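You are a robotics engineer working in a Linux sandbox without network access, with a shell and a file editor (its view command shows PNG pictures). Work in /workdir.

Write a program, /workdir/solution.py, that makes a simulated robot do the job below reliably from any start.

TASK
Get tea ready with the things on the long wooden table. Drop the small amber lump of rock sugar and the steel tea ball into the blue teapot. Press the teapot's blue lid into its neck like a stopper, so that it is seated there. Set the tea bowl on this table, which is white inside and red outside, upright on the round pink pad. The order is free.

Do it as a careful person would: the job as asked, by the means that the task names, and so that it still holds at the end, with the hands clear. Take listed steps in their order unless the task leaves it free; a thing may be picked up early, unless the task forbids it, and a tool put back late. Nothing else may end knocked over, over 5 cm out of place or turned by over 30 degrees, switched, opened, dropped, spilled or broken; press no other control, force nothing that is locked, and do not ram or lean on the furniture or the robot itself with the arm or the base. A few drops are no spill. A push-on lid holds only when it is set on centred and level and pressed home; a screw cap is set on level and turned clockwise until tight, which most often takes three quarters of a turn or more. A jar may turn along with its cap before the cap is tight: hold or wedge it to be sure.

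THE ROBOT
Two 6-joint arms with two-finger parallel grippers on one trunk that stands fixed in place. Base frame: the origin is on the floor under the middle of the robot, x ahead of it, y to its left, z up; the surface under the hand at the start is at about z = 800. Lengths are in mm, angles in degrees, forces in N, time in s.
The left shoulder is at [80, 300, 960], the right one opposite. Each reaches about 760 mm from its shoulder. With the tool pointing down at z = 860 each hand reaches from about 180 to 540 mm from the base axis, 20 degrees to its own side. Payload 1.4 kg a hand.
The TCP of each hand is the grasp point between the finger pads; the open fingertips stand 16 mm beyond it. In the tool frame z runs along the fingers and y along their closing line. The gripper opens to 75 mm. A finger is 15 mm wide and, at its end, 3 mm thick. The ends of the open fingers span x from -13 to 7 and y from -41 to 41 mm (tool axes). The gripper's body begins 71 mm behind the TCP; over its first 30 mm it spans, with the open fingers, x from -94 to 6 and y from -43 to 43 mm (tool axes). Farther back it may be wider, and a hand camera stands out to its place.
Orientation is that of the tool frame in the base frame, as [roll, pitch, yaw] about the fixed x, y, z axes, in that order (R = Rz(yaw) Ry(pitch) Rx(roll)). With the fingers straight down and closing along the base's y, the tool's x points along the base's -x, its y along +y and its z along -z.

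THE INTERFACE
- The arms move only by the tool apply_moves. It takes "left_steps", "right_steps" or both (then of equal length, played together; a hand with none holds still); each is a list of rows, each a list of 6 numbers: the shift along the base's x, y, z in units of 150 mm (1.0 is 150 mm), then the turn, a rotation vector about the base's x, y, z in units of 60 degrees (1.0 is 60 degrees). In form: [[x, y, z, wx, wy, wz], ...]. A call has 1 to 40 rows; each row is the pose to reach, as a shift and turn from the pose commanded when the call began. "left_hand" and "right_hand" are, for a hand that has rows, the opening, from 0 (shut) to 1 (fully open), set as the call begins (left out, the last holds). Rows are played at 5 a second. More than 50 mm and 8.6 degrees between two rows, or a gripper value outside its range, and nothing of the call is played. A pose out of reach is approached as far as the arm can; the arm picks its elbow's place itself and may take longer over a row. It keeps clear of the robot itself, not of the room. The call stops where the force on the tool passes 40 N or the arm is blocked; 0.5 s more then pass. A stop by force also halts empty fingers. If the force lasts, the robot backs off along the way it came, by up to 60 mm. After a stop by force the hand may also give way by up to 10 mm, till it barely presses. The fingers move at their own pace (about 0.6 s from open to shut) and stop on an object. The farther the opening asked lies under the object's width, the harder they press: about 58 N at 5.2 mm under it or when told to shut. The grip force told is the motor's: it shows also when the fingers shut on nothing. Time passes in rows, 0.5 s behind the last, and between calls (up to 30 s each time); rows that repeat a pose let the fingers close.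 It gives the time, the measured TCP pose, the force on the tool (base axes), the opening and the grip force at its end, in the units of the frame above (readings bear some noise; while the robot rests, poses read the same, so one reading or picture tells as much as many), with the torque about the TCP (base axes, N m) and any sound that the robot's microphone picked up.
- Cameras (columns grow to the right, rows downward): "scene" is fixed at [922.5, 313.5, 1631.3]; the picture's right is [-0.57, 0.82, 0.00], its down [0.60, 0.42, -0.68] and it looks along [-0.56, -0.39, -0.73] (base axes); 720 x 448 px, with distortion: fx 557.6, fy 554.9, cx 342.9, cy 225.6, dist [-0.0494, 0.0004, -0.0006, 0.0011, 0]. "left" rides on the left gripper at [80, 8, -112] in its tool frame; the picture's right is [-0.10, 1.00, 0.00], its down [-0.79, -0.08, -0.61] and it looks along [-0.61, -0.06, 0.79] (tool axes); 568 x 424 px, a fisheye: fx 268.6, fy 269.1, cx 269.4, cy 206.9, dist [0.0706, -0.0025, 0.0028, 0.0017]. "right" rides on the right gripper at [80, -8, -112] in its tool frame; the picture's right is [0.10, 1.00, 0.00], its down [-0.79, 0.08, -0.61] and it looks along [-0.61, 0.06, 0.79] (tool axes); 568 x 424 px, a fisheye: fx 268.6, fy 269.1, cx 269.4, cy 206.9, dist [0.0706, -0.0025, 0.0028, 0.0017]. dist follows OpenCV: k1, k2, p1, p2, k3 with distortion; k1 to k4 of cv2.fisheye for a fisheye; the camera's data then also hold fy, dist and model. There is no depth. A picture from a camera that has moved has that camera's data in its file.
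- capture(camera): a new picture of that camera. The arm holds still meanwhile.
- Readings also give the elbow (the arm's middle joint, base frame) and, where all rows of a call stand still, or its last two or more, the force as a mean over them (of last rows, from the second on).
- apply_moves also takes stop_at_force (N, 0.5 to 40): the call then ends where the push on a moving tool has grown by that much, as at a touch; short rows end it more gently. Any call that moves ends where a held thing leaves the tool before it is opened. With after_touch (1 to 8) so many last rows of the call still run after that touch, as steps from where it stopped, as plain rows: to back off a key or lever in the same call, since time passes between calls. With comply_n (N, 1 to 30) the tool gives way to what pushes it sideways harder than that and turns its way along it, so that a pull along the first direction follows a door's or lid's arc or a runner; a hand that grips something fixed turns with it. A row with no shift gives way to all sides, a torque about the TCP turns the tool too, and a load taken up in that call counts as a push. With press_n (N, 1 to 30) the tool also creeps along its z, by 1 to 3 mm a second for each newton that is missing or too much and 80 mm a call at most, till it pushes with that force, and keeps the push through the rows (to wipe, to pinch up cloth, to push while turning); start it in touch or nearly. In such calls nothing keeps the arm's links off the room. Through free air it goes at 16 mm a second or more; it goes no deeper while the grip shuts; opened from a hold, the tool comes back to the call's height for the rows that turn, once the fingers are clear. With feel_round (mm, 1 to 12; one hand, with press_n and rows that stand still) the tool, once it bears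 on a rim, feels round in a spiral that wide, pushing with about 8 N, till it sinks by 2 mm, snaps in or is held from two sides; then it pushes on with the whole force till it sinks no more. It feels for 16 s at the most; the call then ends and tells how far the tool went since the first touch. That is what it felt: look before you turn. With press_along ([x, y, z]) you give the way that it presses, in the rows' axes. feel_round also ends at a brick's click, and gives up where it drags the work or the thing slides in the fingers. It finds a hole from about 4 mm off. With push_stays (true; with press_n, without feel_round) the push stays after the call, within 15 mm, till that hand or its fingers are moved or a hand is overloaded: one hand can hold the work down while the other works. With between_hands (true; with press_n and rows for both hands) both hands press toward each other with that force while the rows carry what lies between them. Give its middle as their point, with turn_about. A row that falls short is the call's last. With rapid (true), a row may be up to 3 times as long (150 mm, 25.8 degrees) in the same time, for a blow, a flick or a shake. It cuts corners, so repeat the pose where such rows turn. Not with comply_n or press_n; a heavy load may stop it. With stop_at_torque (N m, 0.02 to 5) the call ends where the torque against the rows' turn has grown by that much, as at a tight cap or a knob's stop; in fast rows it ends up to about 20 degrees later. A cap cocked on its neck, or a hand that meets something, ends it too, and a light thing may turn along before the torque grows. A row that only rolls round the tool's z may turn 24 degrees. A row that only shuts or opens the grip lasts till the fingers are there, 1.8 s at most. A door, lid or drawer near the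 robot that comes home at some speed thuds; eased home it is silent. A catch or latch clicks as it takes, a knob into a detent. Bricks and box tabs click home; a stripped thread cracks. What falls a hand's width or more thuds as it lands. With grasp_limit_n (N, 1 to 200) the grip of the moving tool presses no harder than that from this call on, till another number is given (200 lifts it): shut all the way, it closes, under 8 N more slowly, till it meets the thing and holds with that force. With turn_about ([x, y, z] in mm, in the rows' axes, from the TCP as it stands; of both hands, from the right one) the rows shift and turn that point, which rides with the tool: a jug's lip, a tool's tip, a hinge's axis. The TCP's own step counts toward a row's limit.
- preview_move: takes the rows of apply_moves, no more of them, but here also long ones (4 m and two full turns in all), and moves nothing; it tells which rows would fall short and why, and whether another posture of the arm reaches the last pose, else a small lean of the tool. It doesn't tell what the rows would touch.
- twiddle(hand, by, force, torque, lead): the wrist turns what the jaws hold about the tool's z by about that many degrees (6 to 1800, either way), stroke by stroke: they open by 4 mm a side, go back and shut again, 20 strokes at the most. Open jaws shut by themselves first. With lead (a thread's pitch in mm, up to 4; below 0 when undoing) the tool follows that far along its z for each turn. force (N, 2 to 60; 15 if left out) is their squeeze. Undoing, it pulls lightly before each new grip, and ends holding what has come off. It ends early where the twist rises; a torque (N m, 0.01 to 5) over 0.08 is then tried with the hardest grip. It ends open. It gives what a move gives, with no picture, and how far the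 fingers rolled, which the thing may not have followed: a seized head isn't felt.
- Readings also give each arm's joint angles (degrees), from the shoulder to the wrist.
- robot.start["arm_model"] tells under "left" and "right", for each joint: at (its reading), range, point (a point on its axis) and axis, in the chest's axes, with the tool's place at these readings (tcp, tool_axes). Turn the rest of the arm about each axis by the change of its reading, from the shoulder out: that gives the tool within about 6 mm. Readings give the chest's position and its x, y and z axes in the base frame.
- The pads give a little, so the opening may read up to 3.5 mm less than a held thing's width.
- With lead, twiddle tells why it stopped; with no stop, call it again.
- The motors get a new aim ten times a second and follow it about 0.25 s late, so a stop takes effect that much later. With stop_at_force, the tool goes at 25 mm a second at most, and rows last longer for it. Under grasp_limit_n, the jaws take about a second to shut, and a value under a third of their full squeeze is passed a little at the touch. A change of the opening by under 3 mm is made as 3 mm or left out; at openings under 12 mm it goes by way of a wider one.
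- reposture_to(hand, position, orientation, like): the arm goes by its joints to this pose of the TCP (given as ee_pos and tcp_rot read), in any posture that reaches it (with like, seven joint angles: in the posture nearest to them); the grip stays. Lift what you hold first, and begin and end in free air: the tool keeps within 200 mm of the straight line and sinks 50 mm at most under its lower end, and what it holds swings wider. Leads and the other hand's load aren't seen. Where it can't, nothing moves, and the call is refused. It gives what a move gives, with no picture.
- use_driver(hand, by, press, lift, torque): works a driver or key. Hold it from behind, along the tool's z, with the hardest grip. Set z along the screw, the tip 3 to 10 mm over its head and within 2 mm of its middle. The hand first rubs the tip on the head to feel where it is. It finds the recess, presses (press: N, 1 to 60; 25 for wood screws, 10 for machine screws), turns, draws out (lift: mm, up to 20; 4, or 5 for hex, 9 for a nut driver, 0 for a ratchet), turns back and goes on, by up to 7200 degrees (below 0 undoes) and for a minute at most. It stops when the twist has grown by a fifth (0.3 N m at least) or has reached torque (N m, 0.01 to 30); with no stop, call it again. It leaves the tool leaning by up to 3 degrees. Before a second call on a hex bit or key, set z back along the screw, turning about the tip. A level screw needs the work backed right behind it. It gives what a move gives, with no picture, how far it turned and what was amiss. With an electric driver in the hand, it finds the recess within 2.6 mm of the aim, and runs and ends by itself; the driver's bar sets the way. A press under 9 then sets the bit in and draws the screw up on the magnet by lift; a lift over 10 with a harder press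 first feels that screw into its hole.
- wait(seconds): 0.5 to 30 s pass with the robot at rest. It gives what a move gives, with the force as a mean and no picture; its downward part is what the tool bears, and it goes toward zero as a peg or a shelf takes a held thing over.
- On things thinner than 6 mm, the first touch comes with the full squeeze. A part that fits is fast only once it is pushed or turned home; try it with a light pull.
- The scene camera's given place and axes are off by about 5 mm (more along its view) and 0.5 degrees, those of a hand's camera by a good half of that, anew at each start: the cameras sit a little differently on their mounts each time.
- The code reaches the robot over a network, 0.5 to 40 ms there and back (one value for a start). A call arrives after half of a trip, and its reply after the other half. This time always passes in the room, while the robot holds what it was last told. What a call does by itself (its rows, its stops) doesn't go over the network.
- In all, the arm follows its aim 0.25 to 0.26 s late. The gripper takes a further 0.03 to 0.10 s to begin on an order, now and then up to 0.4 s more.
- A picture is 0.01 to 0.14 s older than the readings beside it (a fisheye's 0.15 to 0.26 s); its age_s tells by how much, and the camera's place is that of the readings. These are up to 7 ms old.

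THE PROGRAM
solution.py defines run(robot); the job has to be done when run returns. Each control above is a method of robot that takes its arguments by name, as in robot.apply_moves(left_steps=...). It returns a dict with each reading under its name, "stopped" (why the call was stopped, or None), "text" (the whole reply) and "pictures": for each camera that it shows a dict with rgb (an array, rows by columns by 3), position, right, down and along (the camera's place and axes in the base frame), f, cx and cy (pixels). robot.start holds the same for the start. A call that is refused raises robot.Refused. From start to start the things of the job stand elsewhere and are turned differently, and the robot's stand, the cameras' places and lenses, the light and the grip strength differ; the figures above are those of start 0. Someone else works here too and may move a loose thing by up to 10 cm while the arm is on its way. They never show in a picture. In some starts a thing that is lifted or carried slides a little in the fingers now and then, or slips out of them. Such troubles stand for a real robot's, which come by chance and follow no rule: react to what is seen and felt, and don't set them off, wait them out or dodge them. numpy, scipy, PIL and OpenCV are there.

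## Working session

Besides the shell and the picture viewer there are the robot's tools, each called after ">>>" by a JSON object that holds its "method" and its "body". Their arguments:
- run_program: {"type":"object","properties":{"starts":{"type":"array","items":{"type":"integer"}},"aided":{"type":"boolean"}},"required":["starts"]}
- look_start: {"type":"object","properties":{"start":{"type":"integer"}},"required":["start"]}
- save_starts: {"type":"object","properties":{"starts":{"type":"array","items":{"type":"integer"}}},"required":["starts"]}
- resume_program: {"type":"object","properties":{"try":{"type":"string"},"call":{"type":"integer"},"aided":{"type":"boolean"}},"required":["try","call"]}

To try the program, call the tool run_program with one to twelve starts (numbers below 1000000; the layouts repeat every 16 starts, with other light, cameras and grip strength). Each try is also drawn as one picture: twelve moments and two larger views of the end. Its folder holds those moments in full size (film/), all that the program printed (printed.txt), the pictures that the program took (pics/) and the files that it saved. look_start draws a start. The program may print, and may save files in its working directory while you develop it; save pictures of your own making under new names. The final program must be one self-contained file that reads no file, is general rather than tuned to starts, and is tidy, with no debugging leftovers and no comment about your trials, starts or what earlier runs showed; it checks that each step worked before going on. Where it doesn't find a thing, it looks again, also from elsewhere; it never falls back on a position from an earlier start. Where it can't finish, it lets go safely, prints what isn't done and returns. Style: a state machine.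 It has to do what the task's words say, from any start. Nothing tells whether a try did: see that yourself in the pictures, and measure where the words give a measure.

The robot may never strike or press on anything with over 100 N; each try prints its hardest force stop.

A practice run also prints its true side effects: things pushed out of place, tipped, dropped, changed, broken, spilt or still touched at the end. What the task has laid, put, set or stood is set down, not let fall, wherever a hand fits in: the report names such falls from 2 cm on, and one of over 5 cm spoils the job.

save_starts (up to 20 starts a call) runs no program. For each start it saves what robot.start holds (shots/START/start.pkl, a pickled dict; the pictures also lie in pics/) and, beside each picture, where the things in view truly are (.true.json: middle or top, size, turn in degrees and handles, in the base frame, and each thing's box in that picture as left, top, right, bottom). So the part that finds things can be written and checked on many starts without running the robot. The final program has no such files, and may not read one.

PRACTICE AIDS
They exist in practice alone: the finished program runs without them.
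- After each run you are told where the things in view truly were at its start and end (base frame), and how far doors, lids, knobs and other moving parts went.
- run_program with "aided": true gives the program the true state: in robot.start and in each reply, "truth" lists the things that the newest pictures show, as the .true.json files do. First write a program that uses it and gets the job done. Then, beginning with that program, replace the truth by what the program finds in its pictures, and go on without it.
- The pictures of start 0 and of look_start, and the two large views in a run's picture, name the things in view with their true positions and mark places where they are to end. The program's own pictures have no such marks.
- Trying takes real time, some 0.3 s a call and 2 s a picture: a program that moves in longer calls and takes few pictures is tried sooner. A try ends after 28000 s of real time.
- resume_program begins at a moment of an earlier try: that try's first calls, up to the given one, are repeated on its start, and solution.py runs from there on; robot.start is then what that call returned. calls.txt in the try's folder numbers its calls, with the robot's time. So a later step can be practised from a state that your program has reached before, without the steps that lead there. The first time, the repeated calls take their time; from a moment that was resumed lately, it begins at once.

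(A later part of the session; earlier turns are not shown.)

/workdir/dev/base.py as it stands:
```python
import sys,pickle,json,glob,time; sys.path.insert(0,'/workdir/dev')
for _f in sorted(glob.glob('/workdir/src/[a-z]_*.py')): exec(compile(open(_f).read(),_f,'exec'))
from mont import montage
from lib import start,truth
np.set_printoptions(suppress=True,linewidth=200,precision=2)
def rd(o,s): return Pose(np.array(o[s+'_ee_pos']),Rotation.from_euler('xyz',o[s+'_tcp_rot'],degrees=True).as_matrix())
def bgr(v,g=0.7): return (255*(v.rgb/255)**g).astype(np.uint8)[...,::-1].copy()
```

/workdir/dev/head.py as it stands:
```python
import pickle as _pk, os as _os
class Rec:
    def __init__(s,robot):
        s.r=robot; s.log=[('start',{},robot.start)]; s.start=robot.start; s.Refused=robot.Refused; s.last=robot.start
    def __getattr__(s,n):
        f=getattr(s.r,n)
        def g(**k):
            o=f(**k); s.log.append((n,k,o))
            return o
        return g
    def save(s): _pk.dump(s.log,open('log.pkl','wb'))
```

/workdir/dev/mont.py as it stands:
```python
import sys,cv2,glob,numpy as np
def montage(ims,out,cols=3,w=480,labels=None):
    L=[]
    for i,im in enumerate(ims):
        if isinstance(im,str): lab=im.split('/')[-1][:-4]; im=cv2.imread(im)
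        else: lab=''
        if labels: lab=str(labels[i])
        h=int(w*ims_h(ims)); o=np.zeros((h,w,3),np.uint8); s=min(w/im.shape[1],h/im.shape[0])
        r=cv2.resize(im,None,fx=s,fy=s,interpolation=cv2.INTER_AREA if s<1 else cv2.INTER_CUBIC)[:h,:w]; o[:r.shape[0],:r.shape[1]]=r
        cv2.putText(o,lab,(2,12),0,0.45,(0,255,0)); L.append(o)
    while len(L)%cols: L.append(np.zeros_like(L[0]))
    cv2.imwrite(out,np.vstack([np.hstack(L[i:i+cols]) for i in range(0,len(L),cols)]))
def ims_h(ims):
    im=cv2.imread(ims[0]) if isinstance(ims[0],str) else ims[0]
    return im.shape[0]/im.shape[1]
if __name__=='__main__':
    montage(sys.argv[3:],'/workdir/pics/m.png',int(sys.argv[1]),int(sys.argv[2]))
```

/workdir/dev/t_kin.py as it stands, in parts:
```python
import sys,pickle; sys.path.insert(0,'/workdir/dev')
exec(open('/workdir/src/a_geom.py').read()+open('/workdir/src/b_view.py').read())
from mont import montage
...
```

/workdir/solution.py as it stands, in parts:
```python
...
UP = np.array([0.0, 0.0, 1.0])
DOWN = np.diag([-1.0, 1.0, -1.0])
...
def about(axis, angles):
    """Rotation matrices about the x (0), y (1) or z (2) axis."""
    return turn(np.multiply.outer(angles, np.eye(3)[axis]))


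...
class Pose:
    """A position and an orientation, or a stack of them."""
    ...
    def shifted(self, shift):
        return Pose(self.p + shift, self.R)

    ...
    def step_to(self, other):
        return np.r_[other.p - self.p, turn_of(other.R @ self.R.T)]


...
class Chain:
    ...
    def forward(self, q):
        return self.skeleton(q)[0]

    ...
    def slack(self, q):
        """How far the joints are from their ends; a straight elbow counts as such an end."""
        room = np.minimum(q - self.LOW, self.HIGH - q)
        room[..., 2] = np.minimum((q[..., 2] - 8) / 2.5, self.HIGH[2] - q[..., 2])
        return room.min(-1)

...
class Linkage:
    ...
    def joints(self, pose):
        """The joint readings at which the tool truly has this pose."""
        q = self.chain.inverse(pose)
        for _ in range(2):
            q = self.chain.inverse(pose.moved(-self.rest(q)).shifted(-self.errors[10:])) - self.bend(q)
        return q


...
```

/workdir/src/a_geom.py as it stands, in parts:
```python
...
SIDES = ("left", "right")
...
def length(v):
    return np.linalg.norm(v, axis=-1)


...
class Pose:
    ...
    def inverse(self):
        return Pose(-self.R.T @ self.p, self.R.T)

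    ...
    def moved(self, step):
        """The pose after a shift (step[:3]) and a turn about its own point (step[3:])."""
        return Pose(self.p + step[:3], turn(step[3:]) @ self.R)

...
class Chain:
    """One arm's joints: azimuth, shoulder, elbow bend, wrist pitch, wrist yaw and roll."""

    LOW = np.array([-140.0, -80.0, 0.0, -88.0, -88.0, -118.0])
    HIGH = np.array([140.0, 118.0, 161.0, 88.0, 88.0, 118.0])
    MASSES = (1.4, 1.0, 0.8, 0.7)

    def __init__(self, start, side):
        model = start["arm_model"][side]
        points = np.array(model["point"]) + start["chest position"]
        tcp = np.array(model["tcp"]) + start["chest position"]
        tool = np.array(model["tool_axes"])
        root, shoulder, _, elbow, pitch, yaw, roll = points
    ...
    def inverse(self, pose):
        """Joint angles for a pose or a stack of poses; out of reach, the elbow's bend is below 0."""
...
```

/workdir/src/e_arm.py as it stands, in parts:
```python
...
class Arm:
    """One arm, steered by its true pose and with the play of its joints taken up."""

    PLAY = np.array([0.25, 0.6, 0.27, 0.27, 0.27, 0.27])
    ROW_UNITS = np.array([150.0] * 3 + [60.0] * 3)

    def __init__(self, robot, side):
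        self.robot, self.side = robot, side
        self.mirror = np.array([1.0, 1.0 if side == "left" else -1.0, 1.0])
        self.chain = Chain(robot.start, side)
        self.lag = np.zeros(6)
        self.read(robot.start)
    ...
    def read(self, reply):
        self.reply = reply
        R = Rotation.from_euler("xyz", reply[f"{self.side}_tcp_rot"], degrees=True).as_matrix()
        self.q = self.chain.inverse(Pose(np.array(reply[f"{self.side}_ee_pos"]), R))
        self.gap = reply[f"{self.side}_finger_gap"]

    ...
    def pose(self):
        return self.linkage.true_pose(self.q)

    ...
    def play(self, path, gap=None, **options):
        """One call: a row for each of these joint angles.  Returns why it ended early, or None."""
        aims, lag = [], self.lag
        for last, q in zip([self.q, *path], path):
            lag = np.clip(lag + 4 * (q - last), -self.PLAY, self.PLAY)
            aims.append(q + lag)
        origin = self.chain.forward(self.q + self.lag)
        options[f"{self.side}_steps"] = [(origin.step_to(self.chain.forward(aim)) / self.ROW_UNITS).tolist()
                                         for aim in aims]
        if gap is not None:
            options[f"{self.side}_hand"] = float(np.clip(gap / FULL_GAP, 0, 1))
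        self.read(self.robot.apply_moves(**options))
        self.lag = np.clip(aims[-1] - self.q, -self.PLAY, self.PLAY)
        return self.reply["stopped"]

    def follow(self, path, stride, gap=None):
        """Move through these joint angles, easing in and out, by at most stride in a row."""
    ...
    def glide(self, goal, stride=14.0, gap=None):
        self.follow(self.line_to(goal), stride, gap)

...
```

```bash
cd /workdir; cat > dev/t_lag.py <<'EOF'
exec(open('/workdir/dev/base.py').read())
for run in sys.argv[1:]:
  L=pickle.load(open(f'/workdir/runs/{run}/log.pkl','rb')); st=L[0][2]
  print(st['arm_model']['left']['range'])
  for s in SIDES:
    ch=Chain(st,s); cmd=rd(st,s); q0=ch.inverse(cmd)
    for i,(n,k,o) in enumerate(L):
        if n=='apply_moves' and s+'_steps' in k:
            c0=ch.inverse(cmd); cmd=cmd.moved(np.array(k[s+'_steps'][-1])*Arm.ROW_UNITS); q=ch.inverse(rd(o,s)); c=ch.inverse(cmd)
            print(s[0],i,len(k[s+'_steps']),'q',q.round(0),'dcmd',(c-c0).round(2),'dq',(q-q0).round(2),'lag',(c-q).round(2),'reach' in o['text']); q0=q
EOF
python3 dev/t_lag.py 007_start1 007_start2
```

```text
[[-148.0, 173.0], [-88.0, 118.0], [0.0, 0.0], [2.0, 175.0], [-88.0, 88.0], [2.0, 178.0], [-118.0, 118.0]]
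l 1 6 q [ 0. 24. 67. 89. -0.  0.] dcmd [ -0.    -2.96 -12.96  15.32  -0.    -0.  ] dq [  0.1   -2.45 -12.33  15.18  -0.     0.  ] lag [-0.1  -0.51 -0.63  0.14  0.   -0.  ] False
l 2 10 q [37.  7. 76. 87.  0.  2.] dcmd [ 36.62 -17.48   9.4   -2.08   0.76   1.61] dq [ 36.36 -17.53   8.91  -1.98   0.65   1.63] lag [ 0.16 -0.46 -0.15  0.04  0.11 -0.02] False
l 6 12 q [-8.  8. 77. 92.  0.  2.] dcmd [-45.63   2.43   1.43   5.88  -0.79  -0.71] dq [-44.57   1.42   1.4    5.48  -0.39  -0.24] lag [-0.9   0.56 -0.12  0.44 -0.29 -0.49] False
l 8 7 q [-34.  21.  60.  95.  -1.  -8.] dcmd [-25.32  13.51 -17.94   2.11  -0.69  -9.79] dq [-25.93  13.05 -17.06   2.28  -0.82  -9.91] lag [-0.29  1.02 -0.99  0.27 -0.16 -0.37] False
l 10 2 q [-34.  22.  61.  95.  -0.  -8.] dcmd [ 0.5   0.07  0.53 -0.55  0.54 -0.06] dq [ 0.26  0.38  0.19 -0.12  0.35 -0.24] lag [-0.05  0.71 -0.65 -0.16  0.03 -0.19] False
l 11 2 q [-33.  22.  60.  94.  -1.  -8.] dcmd [ 0.17 -1.2  -0.43 -0.2  -0.55  0.54] dq [ 0.08  0.02 -0.44 -0.14 -0.28  0.08] lag [ 0.04 -0.51 -0.64 -0.22 -0.24  0.26] False
l 12 2 q [-33.  21.  60.  94.  -1.  -8.] dcmd [ 0.1  -0.33  0.47 -0.05  0.53  0.09] dq [ 0.09 -0.71  0.34 -0.57  0.16  0.  ] lag [ 0.05 -0.12 -0.51  0.29  0.13  0.35] False
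l 13 8 q [-14.  36.  33.  92.   0.   1.] dcmd [ 18.99  16.01 -27.45  -1.93   0.85   9.03] dq [ 18.89  15.09 -27.27  -1.74   0.87   9.12] lag [ 0.14  0.79 -0.69  0.1   0.11  0.26] False
l 15 15 q [36.  7. 76. 87.  0.  2.] dcmd [ 50.93 -30.75  43.54  -5.36  -0.2    0.81] dq [ 50.82 -29.1   42.59  -5.29  -0.2    1.13] lag [ 0.25 -0.85  0.26  0.04  0.11 -0.07] False
r 3 6 q [-0. 24. 68. 88. -0. -0.] dcmd [ -0.    -3.05 -12.84  15.29   0.    -0.  ] dq [  0.06  -2.65 -11.8   14.85   0.     0.06] lag [-0.06 -0.4  -1.04  0.44 -0.   -0.06] False
r 4 10 q [-36.   6.  76.  86.  -0.  -1.] dcmd [-36.49 -17.46   8.69  -1.73  -0.44  -1.39] dq [-36.29 -17.58   8.42  -1.93  -0.06  -1.06] lag [-0.26 -0.27 -0.77  0.64 -0.38 -0.38] False
r 16 12 q [ 9.  8. 77. 93. -0. -2.] dcmd [45.5   2.4   1.47  6.17  0.55 -0.13] dq [45.04  1.59  0.62  6.59 -0.02 -0.79] lag [0.2  0.54 0.08 0.22 0.18 0.28] False
r 18 7 q [34. 21. 61. 94.  0.  9.] dcmd [ 24.86  13.21 -17.05   1.78   0.73  10.54] dq [ 25.15  13.26 -16.06   1.41   0.49  10.84] lag [-0.09  0.49 -0.91  0.59  0.42 -0.02] False
r 20 2 q [33. 21. 60. 94.  1.  8.] dcmd [-0.5  -0.34 -0.44 -0.33  0.26 -0.54] dq [-0.3  -0.04 -0.47 -0.04  0.37 -0.21] lag [-0.29  0.19 -0.88  0.3   0.31 -0.35] False
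r 21 2 q [33. 21. 60. 94.  1.  9.] dcmd [-0.05 -0.14  0.19 -0.14 -0.54 -0.15] dq [-0.1  -0.    0.   -0.02 -0.1   0.  ] lag [-0.25  0.06 -0.7   0.18 -0.13 -0.5 ] False
r 22 2 q [33. 21. 60. 94.  1.  8.] dcmd [ 0.24 -0.12  0.17 -0.06 -0.01 -0.15] dq [ 0.01 -0.   -0.02  0.02 -0.02 -0.29] lag [-0.02 -0.06 -0.51  0.11 -0.13 -0.37] False
r 23 8 q [14. 36. 32. 93.  0. -1.] dcmd [-19.24  15.63 -27.69  -1.78  -0.84  -8.94] dq [-18.88  15.11 -27.95  -1.5   -0.54  -8.74] lag [-0.38  0.47 -0.26 -0.17 -0.42 -0.58] False
r 25 15 q [-37.   7.  75.  87.  -1.  -2.] dcmd [-51.04 -30.49  43.67  -5.72  -0.29  -1.04] dq [-51.59 -29.25  42.61  -5.54  -0.67  -1.87] lag [ 0.17 -0.77  0.8  -0.35 -0.03  0.25] False
[[-148.0, 173.0], [-88.0, 118.0], [0.0, 0.0], [2.0, 175.0], [-88.0, 88.0], [2.0, 178.0], [-118.0, 118.0]]
l 1 6 q [-1. 24. 67. 89. -0.  0.] dcmd [ -0.    -2.97 -12.95  15.32  -0.    -0.  ] dq [ -0.23  -2.49 -12.09  14.88  -0.1   -0.03] lag [ 0.23 -0.48 -0.86  0.44  0.1   0.03] False
l 2 10 q [36.  7. 76. 87.  0.  2.] dcmd [ 37.09 -17.53   9.15  -1.93   0.85   1.48] dq [ 36.9  -17.68   8.27  -1.49   0.5    1.27] lag [ 0.42 -0.33  0.03 -0.01  0.46  0.24] False
l 6 12 q [-8.  8. 77. 93.  0.  1.] dcmd [-45.51   2.37   1.79   5.84  -0.28  -0.72] dq [-44.73   1.76   1.38   5.48   0.35  -0.3 ] lag [-0.35  0.28  0.44  0.35 -0.18 -0.17] False
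l 8 7 q [-34.  21.  61.  95.  -0.  -9.] dcmd [-25.09  13.26 -17.26   1.8   -1.01  -9.75] dq [-25.31  12.88 -16.23   2.06  -0.85  -9.79] lag [-0.14  0.65 -0.59  0.1  -0.33 -0.13] False
l 10 2 q [-33.  22.  60.  95.  -1.  -8.] dcmd [ 0.5   0.09 -0.4  -0.54 -0.18  0.54] dq [ 0.25  0.41 -0.89 -0.08 -0.28  0.05] lag [ 0.12  0.34 -0.1  -0.36 -0.23  0.35] False
l 11 2 q [-33.  22.  60.  94.  -1.  -8.] dcmd [ 0.01 -1.2   0.54 -0.19  0.53  0.1 ] dq [-0.02 -0.03  0.09 -0.47  0.05  0.19] lag [ 0.14 -0.83  0.35 -0.08  0.25  0.27] False
l 12 2 q [-33.  21.  60.  94.  -0.  -8.] dcmd [ 0.02 -0.28  0.39  0.54  0.05 -0.4 ] dq [ 0.07 -0.46  0.51  0.22  0.25  0.07] lag [ 0.09 -0.66  0.23  0.25  0.05 -0.2 ] False
l 13 8 q [-14.  36.  34.  92.   0.   1.] dcmd [ 19.08  15.88 -27.26  -2.47   0.8    9.42] dq [ 19.    14.49 -26.32  -2.29   0.63   8.94] lag [ 0.17  0.73 -0.72  0.07  0.23  0.28] False
l 15 15 q [37.  7. 76. 87.  0.  2.] dcmd [ 50.81 -30.32  42.67  -5.34   0.06   0.82] dq [ 50.88 -28.76  41.4   -5.14   0.19   0.99] lag [ 0.1  -0.83  0.54 -0.14  0.11  0.11] False
r 3 6 q [-0. 24. 68. 88.  0. -0.] dcmd [  0.    -3.03 -12.86  15.29  -0.     0.  ] dq [ -0.12  -2.58 -11.63  14.61   0.    -0.02] lag [ 0.12 -0.46 -1.23  0.69 -0.    0.02] False
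r 4 10 q [-37.   7.  75.  87.  -0.  -2.] dcmd [-36.5  -17.43   8.43  -1.54  -0.85  -1.48] dq [-36.13 -17.52   7.41  -1.08  -0.62  -1.3 ] lag [-0.25 -0.36 -0.2   0.22 -0.24 -0.17] False
r 16 12 q [ 9.  8. 77. 93.  0. -1.] dcmd [45.61  2.36  1.97  5.83  0.8   0.71] dq [45.14  1.72  1.43  5.84  0.57  0.41] lag [ 0.21  0.27  0.34  0.22 -0.01  0.13] False
r 18 7 q [33. 21. 61. 95.  0.  9.] dcmd [ 24.85  13.15 -16.95   1.8    0.57   9.83] dq [ 24.88  12.78 -16.12   1.98   0.23   9.97] lag [ 0.18  0.64 -0.48  0.03  0.33 -0.01] False
r 20 2 q [33. 22. 60. 95.  1.  8.] dcmd [-0.5   0.06 -0.27 -0.59  0.09 -0.54] dq [-0.11  0.4  -0.71 -0.38  0.16 -0.61] lag [-0.21  0.3  -0.04 -0.18  0.26  0.06] False
r 21 2 q [33. 22. 60. 95.  1.  8.] dcmd [-0.02 -1.2   0.54 -0.21 -0.36  0.54] dq [-0.2  -0.01 -0.01  0.01 -0.09  0.1 ] lag [-0.03 -0.89  0.51 -0.4  -0.01  0.51] False
r 22 2 q [33. 21. 61. 94.  1.  9.] dcmd [ 0.5  -0.33  0.45 -0.21  0.1   0.08] dq [ 0.29 -0.58  0.68 -0.59  0.09  0.28] lag [ 0.18 -0.64  0.27 -0.02  0.    0.31] False
r 23 8 q [14. 36. 34. 92. -0. -1.] dcmd [-19.57  15.88 -27.22  -2.04  -1.11  -9.55] dq [-19.38  15.   -26.94  -1.8   -0.78  -9.22] lag [-0.01  0.24 -0.   -0.26 -0.32 -0.02] False
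r 25 15 q [-37.   7.  75.  87.  -1.  -2.] dcmd [-51.1  -30.29  42.4   -5.01  -0.19  -1.1 ] dq [-50.81 -29.36  41.79  -4.92  -0.39  -1.02] lag [-0.29 -0.7   0.6  -0.35 -0.12 -0.11] False
```

```bash
cd /workdir; python3 - <<'EOF'
exec(open('/workdir/dev/base.py').read())
L=pickle.load(open('/workdir/runs/007_start1/log.pkl','rb')); st=L[0][2]; ch=Chain(st,'left')
for i in (0,2,8,13): print(np.array(L[i][2]['left_joint angles']),ch.inverse(rd(L[i][2],'left')))
EOF
cat > dev/ex4.py <<'EOF'
def facing(azimuth, lean, roll=0.0):
    return about(2, azimuth) @ about(1, -np.asarray(lean)) @ about(2, roll) @ DOWN
def run(robot):
    robot=Rec(robot); np.set_printoptions(suppress=True,linewidth=200,precision=2)
    try:
        a=Arm(robot,'left'); ch=a.chain; aim=[a.q.copy()]
        def send(path):
            o=ch.forward(aim[0])
            r=robot.apply_moves(left_steps=[(o.step_to(ch.forward(p))/Arm.ROW_UNITS).tolist() for p in path]); aim[0]=path[-1]; a.read(r)
            return aim[0]-a.q
        q1=ch.inverse(Pose(np.array([420,250,980.]),facing(-8,10))); q2=ch.inverse(Pose(np.array([520,200,960.]),facing(-12,15,10)))
        send(np.linspace(aim[0],ch.inverse(ch.forward(aim[0]).shifted(80*UP)),5)[1:])
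        for g,n in ((q1,4),(q2,4),(q1,12),(q2,12),(q1,30)):
            t=np.linspace(0,1,n+1)[1:,None]; t=t*t*(3-2*t)
            print('move',n,(g-aim[0]).round(1),send(aim[0]+t*(g-aim[0])))
            for i in range(3): print('   still',send([aim[0]]))
        for d,n in ((0.12,16),(-0.12,20)):
            for i in range(n):
                q=a.q; l=send([aim[0]+d]); print(d,'dq',a.q-q,'lag',l)
    finally: robot.save()
EOF
cat src/[a-z]_*.py dev/head.py dev/ex4.py > solution.py
```

```text
[-0.2 26.7  0.  93.2 60.  90.2 -0.3] [ 0.27 26.67 79.39 73.74 -0.2   0.27]
[-36.7   6.6   0.   89.8  73.1  89.6  -1.8] [36.73  6.69 75.98 86.94  0.45  1.9 ]
[33.8 21.1  0.  74.1 80.9 90.7  8.3] [-33.77  21.16  60.31  94.7   -0.76  -8.25]
[14.5 35.9  0.  46.9 78.4 89.7 -0.7] [-14.44  35.94  33.13  92.13   0.35   0.72]
```

>>> {"method": "run_program", "body": {"starts": [1], "aided": true}}

```text
start 1: the program ran to its end; ended at 54 s after 57 calls; force stops 0; side effects: none; picture: runs/008_start1/film.png
truly, at the start (base frame, mm): rock sugar lump middle [526.0, 119.0, 808.0], turned -22.0 degrees; teapot middle [470.0, -130.0, 858.0], turned 90.0 degrees; filled tea ball middle [427.0, 188.0, 832.0], turned 170.0 degrees; teapot lid middle [489.0, -327.0, 827.0], turned 50.0 degrees; tea bowl middle [337.0, -71.0, 827.0], turned -90.0 degrees; quilted pot pad middle [740.0, -115.0, 807.0]
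truly, at the end (base frame, mm): rock sugar lump middle [526.0, 119.0, 808.0], turned -22.0 degrees; teapot middle [470.0, -130.0, 858.0], turned 90.0 degrees; filled tea ball middle [427.0, 188.0, 832.0], turned 170.0 degrees; teapot lid middle [489.0, -327.0, 827.0], turned 50.0 degrees; tea bowl middle [337.0, -71.0, 827.0], turned -90.0 degrees; quilted pot pad middle [740.0, -115.0, 807.0]
23  0.35  0.27  0.21]
0.12 dq [-0.   -0.09  0.08  0.11 -0.   -0.  ] lag [ 0.43  0.46 -0.19  0.36  0.39  0.33]
0.12 dq [ 0.38  0.04 -0.03  0.49  0.41  0.18] lag [ 0.17  0.54 -0.04 -0.01  0.09  0.27]
0.12 dq [ 0.09  0.05  0.25 -0.11 -0.01 -0.01] lag [ 0.2   0.6  -0.18  0.22  0.22  0.41]
0.12 dq [ 0.22  0.06  0.66 -0.    0.3   0.12] lag [ 0.1   0.67 -0.71  0.34  0.04  0.4 ]
0.12 dq [ 0.02  0.15 -0.04  0.51  0.03  0.42] lag [ 0.2   0.64 -0.55 -0.05  0.13  0.1 ]
0.12 dq [-0.02 -0.   -0.01 -0.09  0.   -0.02] lag [ 0.34  0.76 -0.43  0.17  0.25  0.24]
0.12 dq [ 0.07  0.19 -0.03  0.14 -0.01 -0.03] lag [ 0.39  0.7  -0.28  0.14  0.38  0.39]
0.12 dq [0.31 0.32 0.11 0.18 0.4  0.21] lag [ 0.2   0.49 -0.27  0.08  0.1   0.3 ]
-0.12 dq [-0.08  0.   -0.01  0.   -0.1   0.02] lag [ 0.16  0.37 -0.38 -0.04  0.08  0.16]
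-0.12 dq [-0.09  0.19 -0.36 -0.33 -0.09 -0.1 ] lag [ 0.14  0.06 -0.14  0.18  0.05  0.14]
-0.12 dq [-0.1  -0.02  0.08  0.04  0.1   0.  ] lag [ 0.11 -0.05 -0.34  0.02 -0.16  0.01]
-0.12 dq [ 0.08 -0.08 -0.07 -0.15 -0.08  0.08] lag [-0.09 -0.08 -0.39  0.04 -0.2  -0.19]
-0.12 dq [-0.08  0.03 -0.22 -0.01  0.01  0.02] lag [-0.13 -0.23 -0.29 -0.07 -0.33 -0.33]
-0.12 dq [-0.14 -0.02 -0.06 -0.13 -0.3  -0.04] lag [-0.11 -0.34 -0.34 -0.06 -0.15 -0.41]
-0.12 dq [ 0.    0.09 -0.51  0.12 -0.01 -0.2 ] lag [-0.24 -0.54  0.04 -0.29 -0.26 -0.33]
-0.12 dq [-0.21 -0.   -0.01 -0.1  -0.33 -0.3 ] lag [-0.15 -0.66 -0.07 -0.31 -0.05 -0.14]
-0.12 dq [-0.08 -0.07 -0.01 -0.22  0.01  0.02] lag [-0.19 -0.71 -0.17 -0.22 -0.18 -0.29]
-0.12 dq [-0.11 -0.03 -0.26 -0.11 -0.09 -0.01] lag [-0.2  -0.81 -0.03 -0.22 -0.21 -0.4 ]
-0.12 dq [-0.12  0.02 -0.2  -0.02 -0.01 -0.12] lag [-0.21 -0.94  0.04 -0.32 -0.32 -0.4 ]
-0.12 dq [-0.06 -0.13 -0.2  -0.28 -0.04 -0.36] lag [-0.26 -0.94  0.12 -0.15 -0.4  -0.16]
-0.12 dq [-0.09  0.04 -0.17  0.03  0.    0.01] lag [-0.3  -1.1   0.17 -0.31 -0.52 -0.29]
-0.12 dq [-0.2  -0.53  0.17 -0.44 -0.3  -0.1 ] lag [-0.22 -0.68 -0.11  0.01 -0.34 -0.31]
-0.12 dq [-0.05  0.09 -0.07  0.08  0.01  0.05] lag [-0.28 -0.89 -0.16 -0.2  -0.46 -0.48]
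-0.12 dq [-0.07 -0.34  0.07 -0.23 -0.11 -0.07] lag [-0.33 -0.67 -0.35 -0.09 -0.48 -0.52]
-0.12 dq [-0.25 -0.13 -0.08 -0.1  -0.17 -0.44] lag [-0.2  -0.66 -0.39 -0.11 -0.43 -0.2 ]
-0.12 dq [-0.01 -0.09 -0.18  0.07 -0.   -0.01] lag [-0.32 -0.69 -0.33 -0.3  -0.55 -0.31]
-0.12 dq [-0.38 -0.04 -0.02 -0.24 -0.63 -0.18] lag [-0.05 -0.78 -0.42 -0.18 -0.04 -0.25]
-0.12 dq [ 0.    0.11 -0.34  0.13  0.1   0.  ] lag [-0.17 -1.01 -0.21 -0.42 -0.26 -0.37]
```

```bash
cd /workdir; head -32 runs/008_start1/printed.txt
```

```text
move 4 [-8.2 -3.6  0.9 -7.1  0.2 -0.2] [-0.25 -0.86  0.32 -0.56  0.09 -0.05]
   still [-0.23 -0.86  0.32 -0.57  0.08 -0.13]
   still [-0.23 -0.86  0.32 -0.57  0.08 -0.13]
   still [-0.23 -0.76  0.19 -0.43  0.08 -0.13]
move 4 [ -3.4  23.5 -31.9   3.4   0.2  -9.4] [-0.41 -0.    0.98 -0.56 -0.04 -0.65]
   still [-0.41 -0.01  1.02 -0.59 -0.04 -0.65]
   still [-0.4  -0.02  1.03 -0.59 -0.04 -0.64]
   still [-0.4  -0.06  1.1  -0.62 -0.04 -0.64]
move 12 [  3.4 -23.5  31.9  -3.4  -0.2   9.4] [ 0.11 -0.51  0.04 -0.03  0.05  0.31]
   still [ 0.11 -0.51  0.04 -0.03  0.05  0.31]
   still [ 0.11 -0.51  0.07 -0.05  0.05  0.31]
   still [ 0.11 -0.51  0.07 -0.05  0.05  0.31]
move 12 [ -3.4  23.5 -31.9   3.4   0.2  -9.4] [-0.26  0.45  0.04 -0.06 -0.05 -0.31]
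   still [-0.26  0.46  0.   -0.03 -0.05 -0.31]
   still [-0.26  0.46  0.   -0.03 -0.05 -0.31]
   still [-0.25  0.45  0.01 -0.03 -0.04 -0.3 ]
move 30 [  3.4 -23.5  31.9  -3.4  -0.2   9.4] [ 0.39 -0.79  0.37  0.01  0.12  0.68]
   still [ 0.39 -0.79  0.37  0.01  0.12  0.68]
   still [ 0.39 -0.79  0.37  0.01  0.12  0.68]
   still [ 0.39 -0.76  0.34  0.02  0.12  0.68]
0.12 dq [ 0.18 -0.14  0.17  0.17  0.01  0.67] lag [ 0.34 -0.5   0.29 -0.02  0.22  0.13]
0.12 dq [0.29 0.11 0.02 0.47 0.33 0.19] lag [ 0.17 -0.49  0.39 -0.38  0.02  0.07]
0.12 dq [ 0.08 -0.05  0.09 -0.04 -0.1  -0.02] lag [ 0.21 -0.32  0.41 -0.21  0.24  0.21]
0.12 dq [ 0.1   0.04  0.15 -0.09  0.2   0.  ] lag [ 0.22 -0.24  0.38 -0.    0.16  0.33]
0.12 dq [-0.03 -0.02  0.33 -0.01 -0.01 -0.03] lag [ 0.37 -0.1   0.17  0.13  0.28  0.47]
0.12 dq [ 0.26 -0.06  0.41 -0.05  0.22  0.16] lag [ 0.23  0.08 -0.12  0.3   0.18  0.43]
0.12 dq [ 0.1   0.11 -0.06  0.46  0.15  0.4 ] lag [ 0.25  0.09  0.06 -0.04  0.15  0.16]
0.12 dq [ 0.06 -0.05  0.41 -0.26  0.01  0.06] lag [ 0.31  0.25 -0.23  0.35  0.27  0.21]
0.12 dq [-0.   -0.09  0.08  0.11 -0.   -0.  ] lag [ 0.43  0.46 -0.19  0.36  0.39  0.33]
0.12 dq [ 0.38  0.04 -0.03  0.49  0.41  0.18] lag [ 0.17  0.54 -0.04 -0.01  0.09  0.27]
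0.12 dq [ 0.09  0.05  0.25 -0.11 -0.01 -0.01] lag [ 0.2   0.6  -0.18  0.22  0.22  0.41]
0.12 dq [ 0.22  0.06  0.66 -0.    0.3   0.12] lag [ 0.1   0.67 -0.71  0.34  0.04  0.4 ]
```

```bash
cd /workdir; python3 - <<'EOF'
import re
p='src/a_geom.py'; s=open(p).read()
s=s.replace("LOW = np.array([-140.0, -80.0, 0.0, -88.0, -88.0, -118.0])","LOW = np.array([-140.0, -80.0, 0.0, -74.0, -88.0, -118.0])").replace("HIGH = np.array([140.0, 118.0, 161.0, 88.0, 88.0, 118.0])","HIGH = np.array([140.0, 118.0, 161.0, 101.5, 88.0, 118.0])")
open(p,'w').write(s)
p='src/e_arm.py'; s=open(p).read()
s=s.replace("PLAY = np.array([0.25, 0.6, 0.27, 0.27, 0.27, 0.27])","PLAY = np.array([0.24, 0.64, 0.3, 0.18, 0.22, 0.27])\n    SOFT = 0.35")
s=s.replace("lag = np.clip(lag + 4 * (q - last), -self.PLAY, self.PLAY)","lag = lag + (self.PLAY * np.sign(q - last) - lag) * (1 - np.exp(-np.abs(q - last) / self.SOFT))")
s=s.replace("self.lag = np.clip(aims[-1] - self.q, -self.PLAY, self.PLAY)","self.lag = aims[-1] - self.q")
open(p,'w').write(s)
EOF
cat > dev/ex4.py <<'EOF'
def facing(azimuth, lean, roll=0.0):
    return about(2, azimuth) @ about(1, -np.asarray(lean)) @ about(2, roll) @ DOWN
def run(robot):
    robot=Rec(robot); np.set_printoptions(suppress=True,linewidth=200,precision=1)
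    try:
        a=Arm(robot,'left'); ch=a.chain; rng=np.random.default_rng(1)
        a.glide(a.pose.shifted(110*UP),25)
        E={s:[] for s in (0.15,0.35,0.9)}
        for i in range(36):
            s=list(E)[i%3]; a.SOFT=s
            r=rng.uniform(280,560); az=rng.uniform(-35,0); lean=max(0,(r-400)/6)+rng.uniform(0,8)
            g=Pose(np.array([80+r*np.cos(np.radians(az)),300+r*np.sin(np.radians(az)),965.]),facing(az+rng.uniform(-20,20),lean,rng.uniform(-40,40)))
            a.follow(np.linspace(a.q,ch.inverse(g.shifted(-40*g.R[:,2])),8),45)
            e=[]
            for k in range(6):
                a.glide(g); e.append(a.pose.step_to(g))
            E[s].append(e)
        for s,e in E.items():
            e=np.array(e); d=length(e[...,:3]); print(s,'rms',np.sqrt((d**2).mean(0)),'best so far mean',np.minimum.accumulate(d,1).mean(0),'max',np.minimum.accumulate(d,1).max(0),'ang',length(e[...,3:]).mean(0)); print(e[:,0].mean(0),e[:,0].std(0))
    finally: robot.save()
EOF
cat src/[a-z]_*.py dev/head.py dev/ex4.py > solution.py
```

```text
(no output)
```

>>> {"method": "run_program", "body": {"starts": [3,21], "aided": true}}

```text
start 3: the program crashed; ended at 3 s after 3 calls; force stops 0; side effects: none; picture: runs/009_start3/film.png
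truly, at the start (base frame, mm): rock sugar lump middle [587.0, 213.0, 808.0], turned 61.0 degrees; teapot middle [446.0, 46.0, 858.0], turned 89.0 degrees; filled tea ball middle [477.0, 294.0, 832.0], turned -102.0 degrees; teapot lid middle [451.0, -220.0, 827.0], turned -122.0 degrees; tea bowl middle [290.0, 90.0, 827.0], turned 90.0 degrees; quilted pot pad middle [690.0, -15.0, 807.0]
truly, at the end (base frame, mm): rock sugar lump middle [587.0, 213.0, 808.0], turned 61.0 degrees; teapot middle [446.0, 46.0, 858.0], turned 89.0 degrees; filled tea ball middle [477.0, 294.0, 832.0], turned -102.0 degrees; teapot lid middle [451.0, -220.0, 827.0], turned -122.0 degrees; tea bowl middle [290.0, 90.0, 827.0], turned 90.0 degrees; quilted pot pad middle [690.0, -15.0, 807.0]
Traceback (most recent call last):
  File "solution.py", line 697, in run
    a.glide(g); e.append(a.pose.step_to(g))
    ~~~~~~~^^^
  File "solution.py", line 657, in glide
    self.follow(self.line_to(goal), stride, gap)
    ~~~~~~~~~~~^^^^^^^^^^^^^^^^^^^^^^^^^^^^^^^^^
  File "solution.py", line 645, in follow
    stopped = self.play(part, gap)
  File "solution.py", line 633, in play
    self.read(self.robot.apply_moves(**options))
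              ~~~~~~~~~~~~~~~~~~~~~~^^^^^^^^^^^
  File "solution.py", line 678, in g
    o=f(**k); s.log.append((n,k,o))
Refused: row 1 steps farther than a row can; nothing moved

start 21: the program crashed; ended at 3 s after 3 calls; force stops 0; side effects: none; picture: runs/009_start21/film.png
truly, at the start (base frame, mm): rock sugar lump middle [477.0, 270.0, 808.0], turned -93.0 degrees; teapot middle [420.0, 29.0, 858.0], turned 90.0 degrees; filled tea ball middle [399.0, 262.0, 832.0], turned 36.0 degrees; teapot lid middle [445.0, -259.0, 827.0], turned 44.0 degrees; tea bowl middle [269.0, -73.0, 827.0], turned 171.0 degrees; quilted pot pad middle [690.0, -65.0, 807.0]
truly, at the end (base frame, mm): rock sugar lump middle [477.0, 270.0, 808.0], turned -93.0 degrees; teapot middle [420.0, 29.0, 858.0], turned 90.0 degrees; filled tea ball middle [399.0, 262.0, 832.0], turned 36.0 degrees; teapot lid middle [445.0, -259.0, 827.0], turned 44.0 degrees; tea bowl middle [269.0, -73.0, 827.0], turned 171.0 degrees; quilted pot pad middle [690.0, -65.0, 807.0]
Traceback (most recent call last):
  File "solution.py", line 697, in run
    a.glide(g); e.append(a.pose.step_to(g))
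    ~~~~~~~^^^
  File "solution.py", line 657, in glide
    self.follow(self.line_to(goal), stride, gap)
    ~~~~~~~~~~~^^^^^^^^^^^^^^^^^^^^^^^^^^^^^^^^^
  File "solution.py", line 645, in follow
    stopped = self.play(part, gap)
  File "solution.py", line 633, in play
    self.read(self.robot.apply_moves(**options))
              ~~~~~~~~~~~~~~~~~~~~~~^^^^^^^^^^^
  File "solution.py", line 678, in g
    o=f(**k); s.log.append((n,k,o))
Refused: row 1 steps farther than a row can; nothing moved
```

```bash
cd /workdir; python3 - <<'EOF'
exec(open('/workdir/dev/base.py').read())
L=pickle.load(open('/workdir/runs/009_start3/log.pkl','rb')); st=L[0][2]; ch=Chain(st,'left')
for n,k,o in L[1:]: print(np.array(k['left_steps']).round(2)); print(o['stopped'],o['text'][:400]); print(ch.inverse(rd(o,'left')))
EOF
```

```text
[[ 0.01 -0.    0.06 -0.   -0.01 -0.  ]
 [ 0.01 -0.    0.18 -0.   -0.01 -0.  ]
 [ 0.01 -0.    0.32 -0.   -0.01 -0.  ]
 [ 0.   -0.    0.48 -0.   -0.01 -0.  ]
 [ 0.   -0.    0.61 -0.   -0.01 -0.  ]
 [ 0.   -0.    0.69  0.    0.   -0.  ]
 [ 0.   -0.    0.73  0.    0.   -0.  ]
 [ 0.   -0.    0.73  0.    0.   -0.  ]]
None time: 2.2
left_ee_pos: [398.2, 299.3, 995.3]
left_tcp_rot: [179.6, 0.5, 179.4]
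left_ft_force: [-5.2, 0.2, -3.0]
left_torque: [0.02, -0.08, 0.04]
left_finger_gap: 75.0
left_finger_force: 0.2
left_joint angles: [0.4, 24.7, 0.0, 70.8, 84.0, 90.4, -0.2]
left_elbow: [189.8, 298.9, 1199.8]
right_ee_pos: [397.0, -297.5, 884.4]
right_tcp_rot: [179.6, 0.1, -179.5]
right_ft_force: [0.4, 2.0, -0.6]
right_tor
[-0.34 24.71 57.03 97.76 -0.4   0.26]
[[ 0.12 -0.02  0.07  0.01 -0.01  0.  ]
 [ 0.33 -0.05  0.2   0.01 -0.04  0.01]
 [ 0.43 -0.09  0.23  0.02 -0.07  0.03]
 [ 0.43 -0.09  0.23  0.02 -0.07  0.03]]
None time: 3.2
left_ee_pos: [414.8, 297.6, 1004.3]
left_tcp_rot: [179.5, 1.4, 179.7]
left_ft_force: [-6.1, 0.4, -2.2]
left_torque: [0.0, -0.06, 0.0]
left_finger_gap: 75.0
left_finger_force: 0.1
left_joint angles: [0.6, 28.7, 0.0, 62.7, 87.2, 90.5, 0.3]
left_elbow: [207.0, 298.9, 1191.9]
left hand out of reach, approached as far as the arm can: row 2 (row 2: joint 4 at its end (1 is at the shoulder); sh
[ -0.58  28.61  49.04 100.95  -0.51  -0.28]
```

```bash
cd /workdir; python3 - <<'EOF'
p='src/e_arm.py'; s=open(p).read()
s=s.replace("""        self.lag = aims[-1] - self.q
        return self.reply["stopped"]
""","""        stopped = self.reply["stopped"] or ("out of reach" if "out of reach" in self.reply["text"] else None)
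        self.lag = np.zeros(6) if stopped else np.clip(aims[-1] - self.q, -2, 2)
        return stopped
""")
open(p,'w').write(s)
p='dev/ex4.py'; s=open(p).read()
s=s.replace("""            r=rng.uniform(280,560)""","""            while 1:
              r=rng.uniform(280,560)""").replace("""            g=Pose(np.array([80""","""              g=Pose(np.array([80""").replace("""            a.follow(""","""              if ch.slack(ch.inverse(g.shifted(-40*g.R[:,2])))>4: break
            a.follow(""").replace("110*UP","90*UP")
open(p,'w').write(s)
EOF
cat src/[a-z]_*.py dev/head.py dev/ex4.py > solution.py
```

```text
(no output)
```

>>> {"method": "run_program", "body": {"starts": [3,21], "aided": true}}

```text
start 3: the program ran to its end; ended at 316 s after 253 calls; force stops 0; side effects: none; picture: runs/010_start3/film.png
truly, at the start (base frame, mm): rock sugar lump middle [587.0, 213.0, 808.0], turned 61.0 degrees; teapot middle [446.0, 46.0, 858.0], turned 89.0 degrees; filled tea ball middle [477.0, 294.0, 832.0], turned -102.0 degrees; teapot lid middle [451.0, -220.0, 827.0], turned -122.0 degrees; tea bowl middle [290.0, 90.0, 827.0], turned 90.0 degrees; quilted pot pad middle [690.0, -15.0, 807.0]
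truly, at the end (base frame, mm): rock sugar lump middle [587.0, 213.0, 808.0], turned 61.0 degrees; teapot middle [446.0, 46.0, 858.0], turned 89.0 degrees; filled tea ball middle [477.0, 294.0, 832.0], turned -102.0 degrees; teapot lid middle [451.0, -220.0, 827.0], turned -122.0 degrees; tea bowl middle [290.0, 90.0, 827.0], turned 90.0 degrees; quilted pot pad middle [690.0, -15.0, 807.0]
0.15 rms [3.5 2.2 1.4 1.7 1.6 1.5] best so far mean [2.9 1.9 1.3 1.2 1.1 1. ] max [7.7 3.3 2.7 2.7 2.7 2.7] ang [0.4 0.3 0.2 0.3 0.2 0.2]
[-0.3 -0.1  1.8 -0.1 -0.2 -0. ] [0.8 0.6 2.7 0.3 0.3 0.2]
0.35 rms [2.2 1.6 1.5 1.4 1.1 1.1] best so far mean [1.9 1.4 1.2 1.1 0.8 0.7] max [3.7 2.8 2.6 2.4 2.4 2.4] ang [0.3 0.3 0.2 0.2 0.2 0.2]
[-0.4  0.3 -0.5 -0.1  0.1  0. ] [0.9 0.6 1.7 0.2 0.2 0.2]
0.9 rms [2.7 1.8 1.2 1.1 1.1 1.2] best so far mean [2.5 1.6 0.9 0.8 0.7 0.7] max [4.2 2.5 1.8 1.8 1.8 1.8] ang [0.5 0.3 0.2 0.2 0.2 0.3]
[-0.8  0.1  0.3  0.  -0.1  0. ] [0.7 0.8 2.3 0.1 0.5 0.2]

start 21: the program ran to its end; ended at 308 s after 253 calls; force stops 0; side effects: none; picture: runs/010_start21/film.png
truly, at the start (base frame, mm): rock sugar lump middle [477.0, 270.0, 808.0], turned -93.0 degrees; teapot middle [420.0, 29.0, 858.0], turned 90.0 degrees; filled tea ball middle [399.0, 262.0, 832.0], turned 36.0 degrees; teapot lid middle [445.0, -259.0, 827.0], turned 44.0 degrees; tea bowl middle [269.0, -73.0, 827.0], turned 171.0 degrees; quilted pot pad middle [690.0, -65.0, 807.0]
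truly, at the end (base frame, mm): rock sugar lump middle [477.0, 270.0, 808.0], turned -93.0 degrees; teapot middle [420.0, 29.0, 858.0], turned 90.0 degrees; filled tea ball middle [399.0, 262.0, 832.0], turned 36.0 degrees; teapot lid middle [445.0, -259.0, 827.0], turned 44.0 degrees; tea bowl middle [269.0, -73.0, 827.0], turned 171.0 degrees; quilted pot pad middle [690.0, -65.0, 807.0]
0.15 rms [2.5 2.5 1.9 1.6 2.4 2. ] best so far mean [2.2 1.4 1.1 1.  0.8 0.8] max [5.2 2.4 1.9 1.9 1.8 1.8] ang [0.3 0.2 0.2 0.2 0.2 0.2]
[ 0.1  0.6  0.1  0.1 -0.1 -0. ] [1.1 0.7 2.1 0.1 0.3 0.2]
0.35 rms [2.1 1.4 1.3 1.1 1.7 1.6] best so far mean [1.8 1.1 0.9 0.8 0.7 0.7] max [4.  2.2 1.7 1.4 1.3 1.3] ang [0.3 0.3 0.2 0.2 0.2 0.2]
[-0.3  0.5 -0.5  0.1  0.2 -0. ] [0.8 0.9 1.6 0.2 0.2 0.2]
0.9 rms [2.3 1.8 1.6 1.2 1.5 1.6] best so far mean [2.  1.5 1.1 0.8 0.7 0.7] max [3.9 3.1 1.8 1.6 1.6 1.6] ang [0.5 0.3 0.3 0.2 0.2 0.2]
[-0.2  0.1  0.3 -0.1 -0.1 -0. ] [0.5 1.1 1.9 0.2 0.4 0.2]
```

```bash
cd /workdir/dev; rm -f ../pics/m.png; python3 mont.py 4 440 $(ls ../runs/007_start1/pics/*.png | grep -v 000_) ../runs/007_start1/pics/000_left.png $(ls ../runs/007_start2/pics/*.png | grep -v 000_) ../runs/007_start2/pics/000_right.png
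```

```text
(no output)
```

View /workdir/pics/m.png

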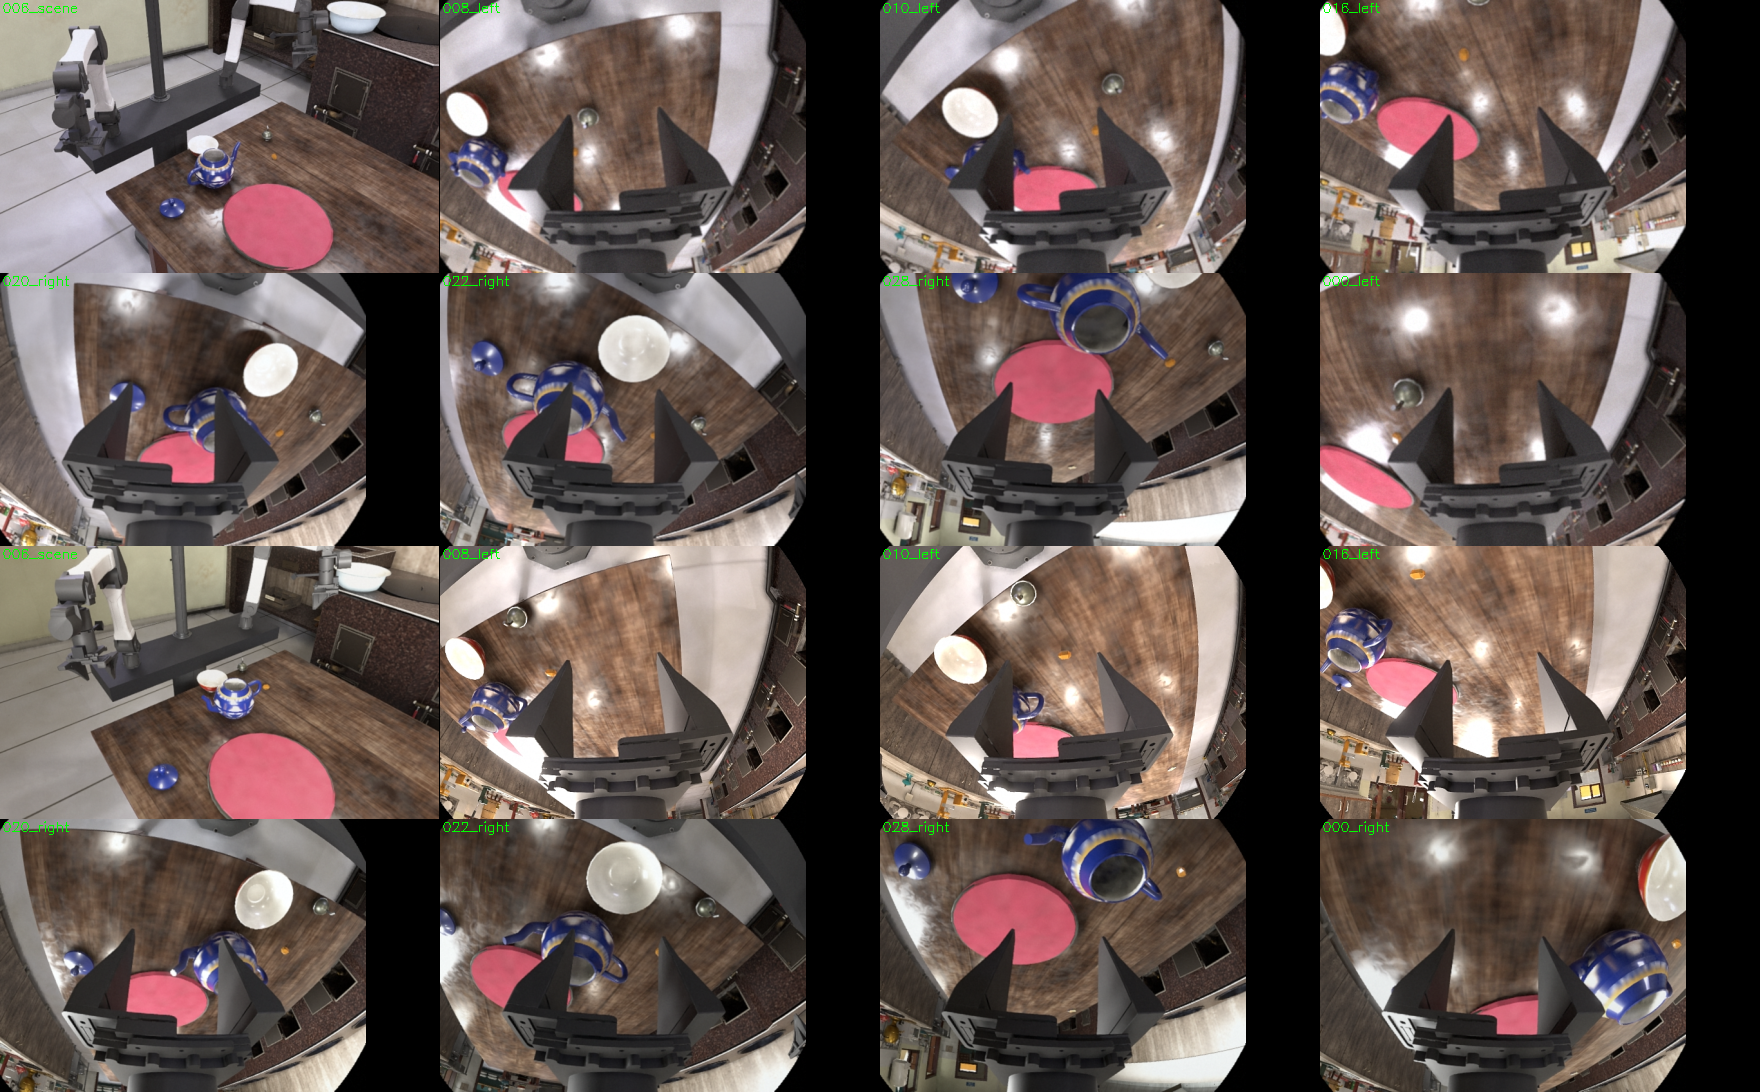

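```bash
cd /workdir; sed -i 's/SOFT = 0.35/SOFT = 0.45/' src/e_arm.py; cat > dev/ex3.py <<'EOF'
def facing(azimuth, lean, roll=0.0):
    return about(2, azimuth) @ about(1, -np.asarray(lean)) @ about(2, roll) @ DOWN
def run(robot):
    robot=Rec(robot)
    try:
        arms=[Arm(robot,s) for s in SIDES]
        def go(a,p,az,lean):
            g=Pose(np.array(p)*a.mirror,facing(az*a.mirror[1],lean)); q=a.linkage.joints(g)
            a.follow(np.linspace(a.q,q,12),40)
        for a in arms:
            a.glide(a.pose.shifted(70*UP),25)
            for p,az,lean in (([350,180,1010],-20,4),([480,200,1020],-15,18)):
                go(a,p,az,lean)
                robot.capture(camera=a.side)
            go(a,[300,480,1010],35,10)
        robot.capture(camera='scene')
    finally: robot.save()
EOF
cat src/[a-z]_*.py dev/head.py dev/ex3.py > solution.py
```

```text
(no output)
```

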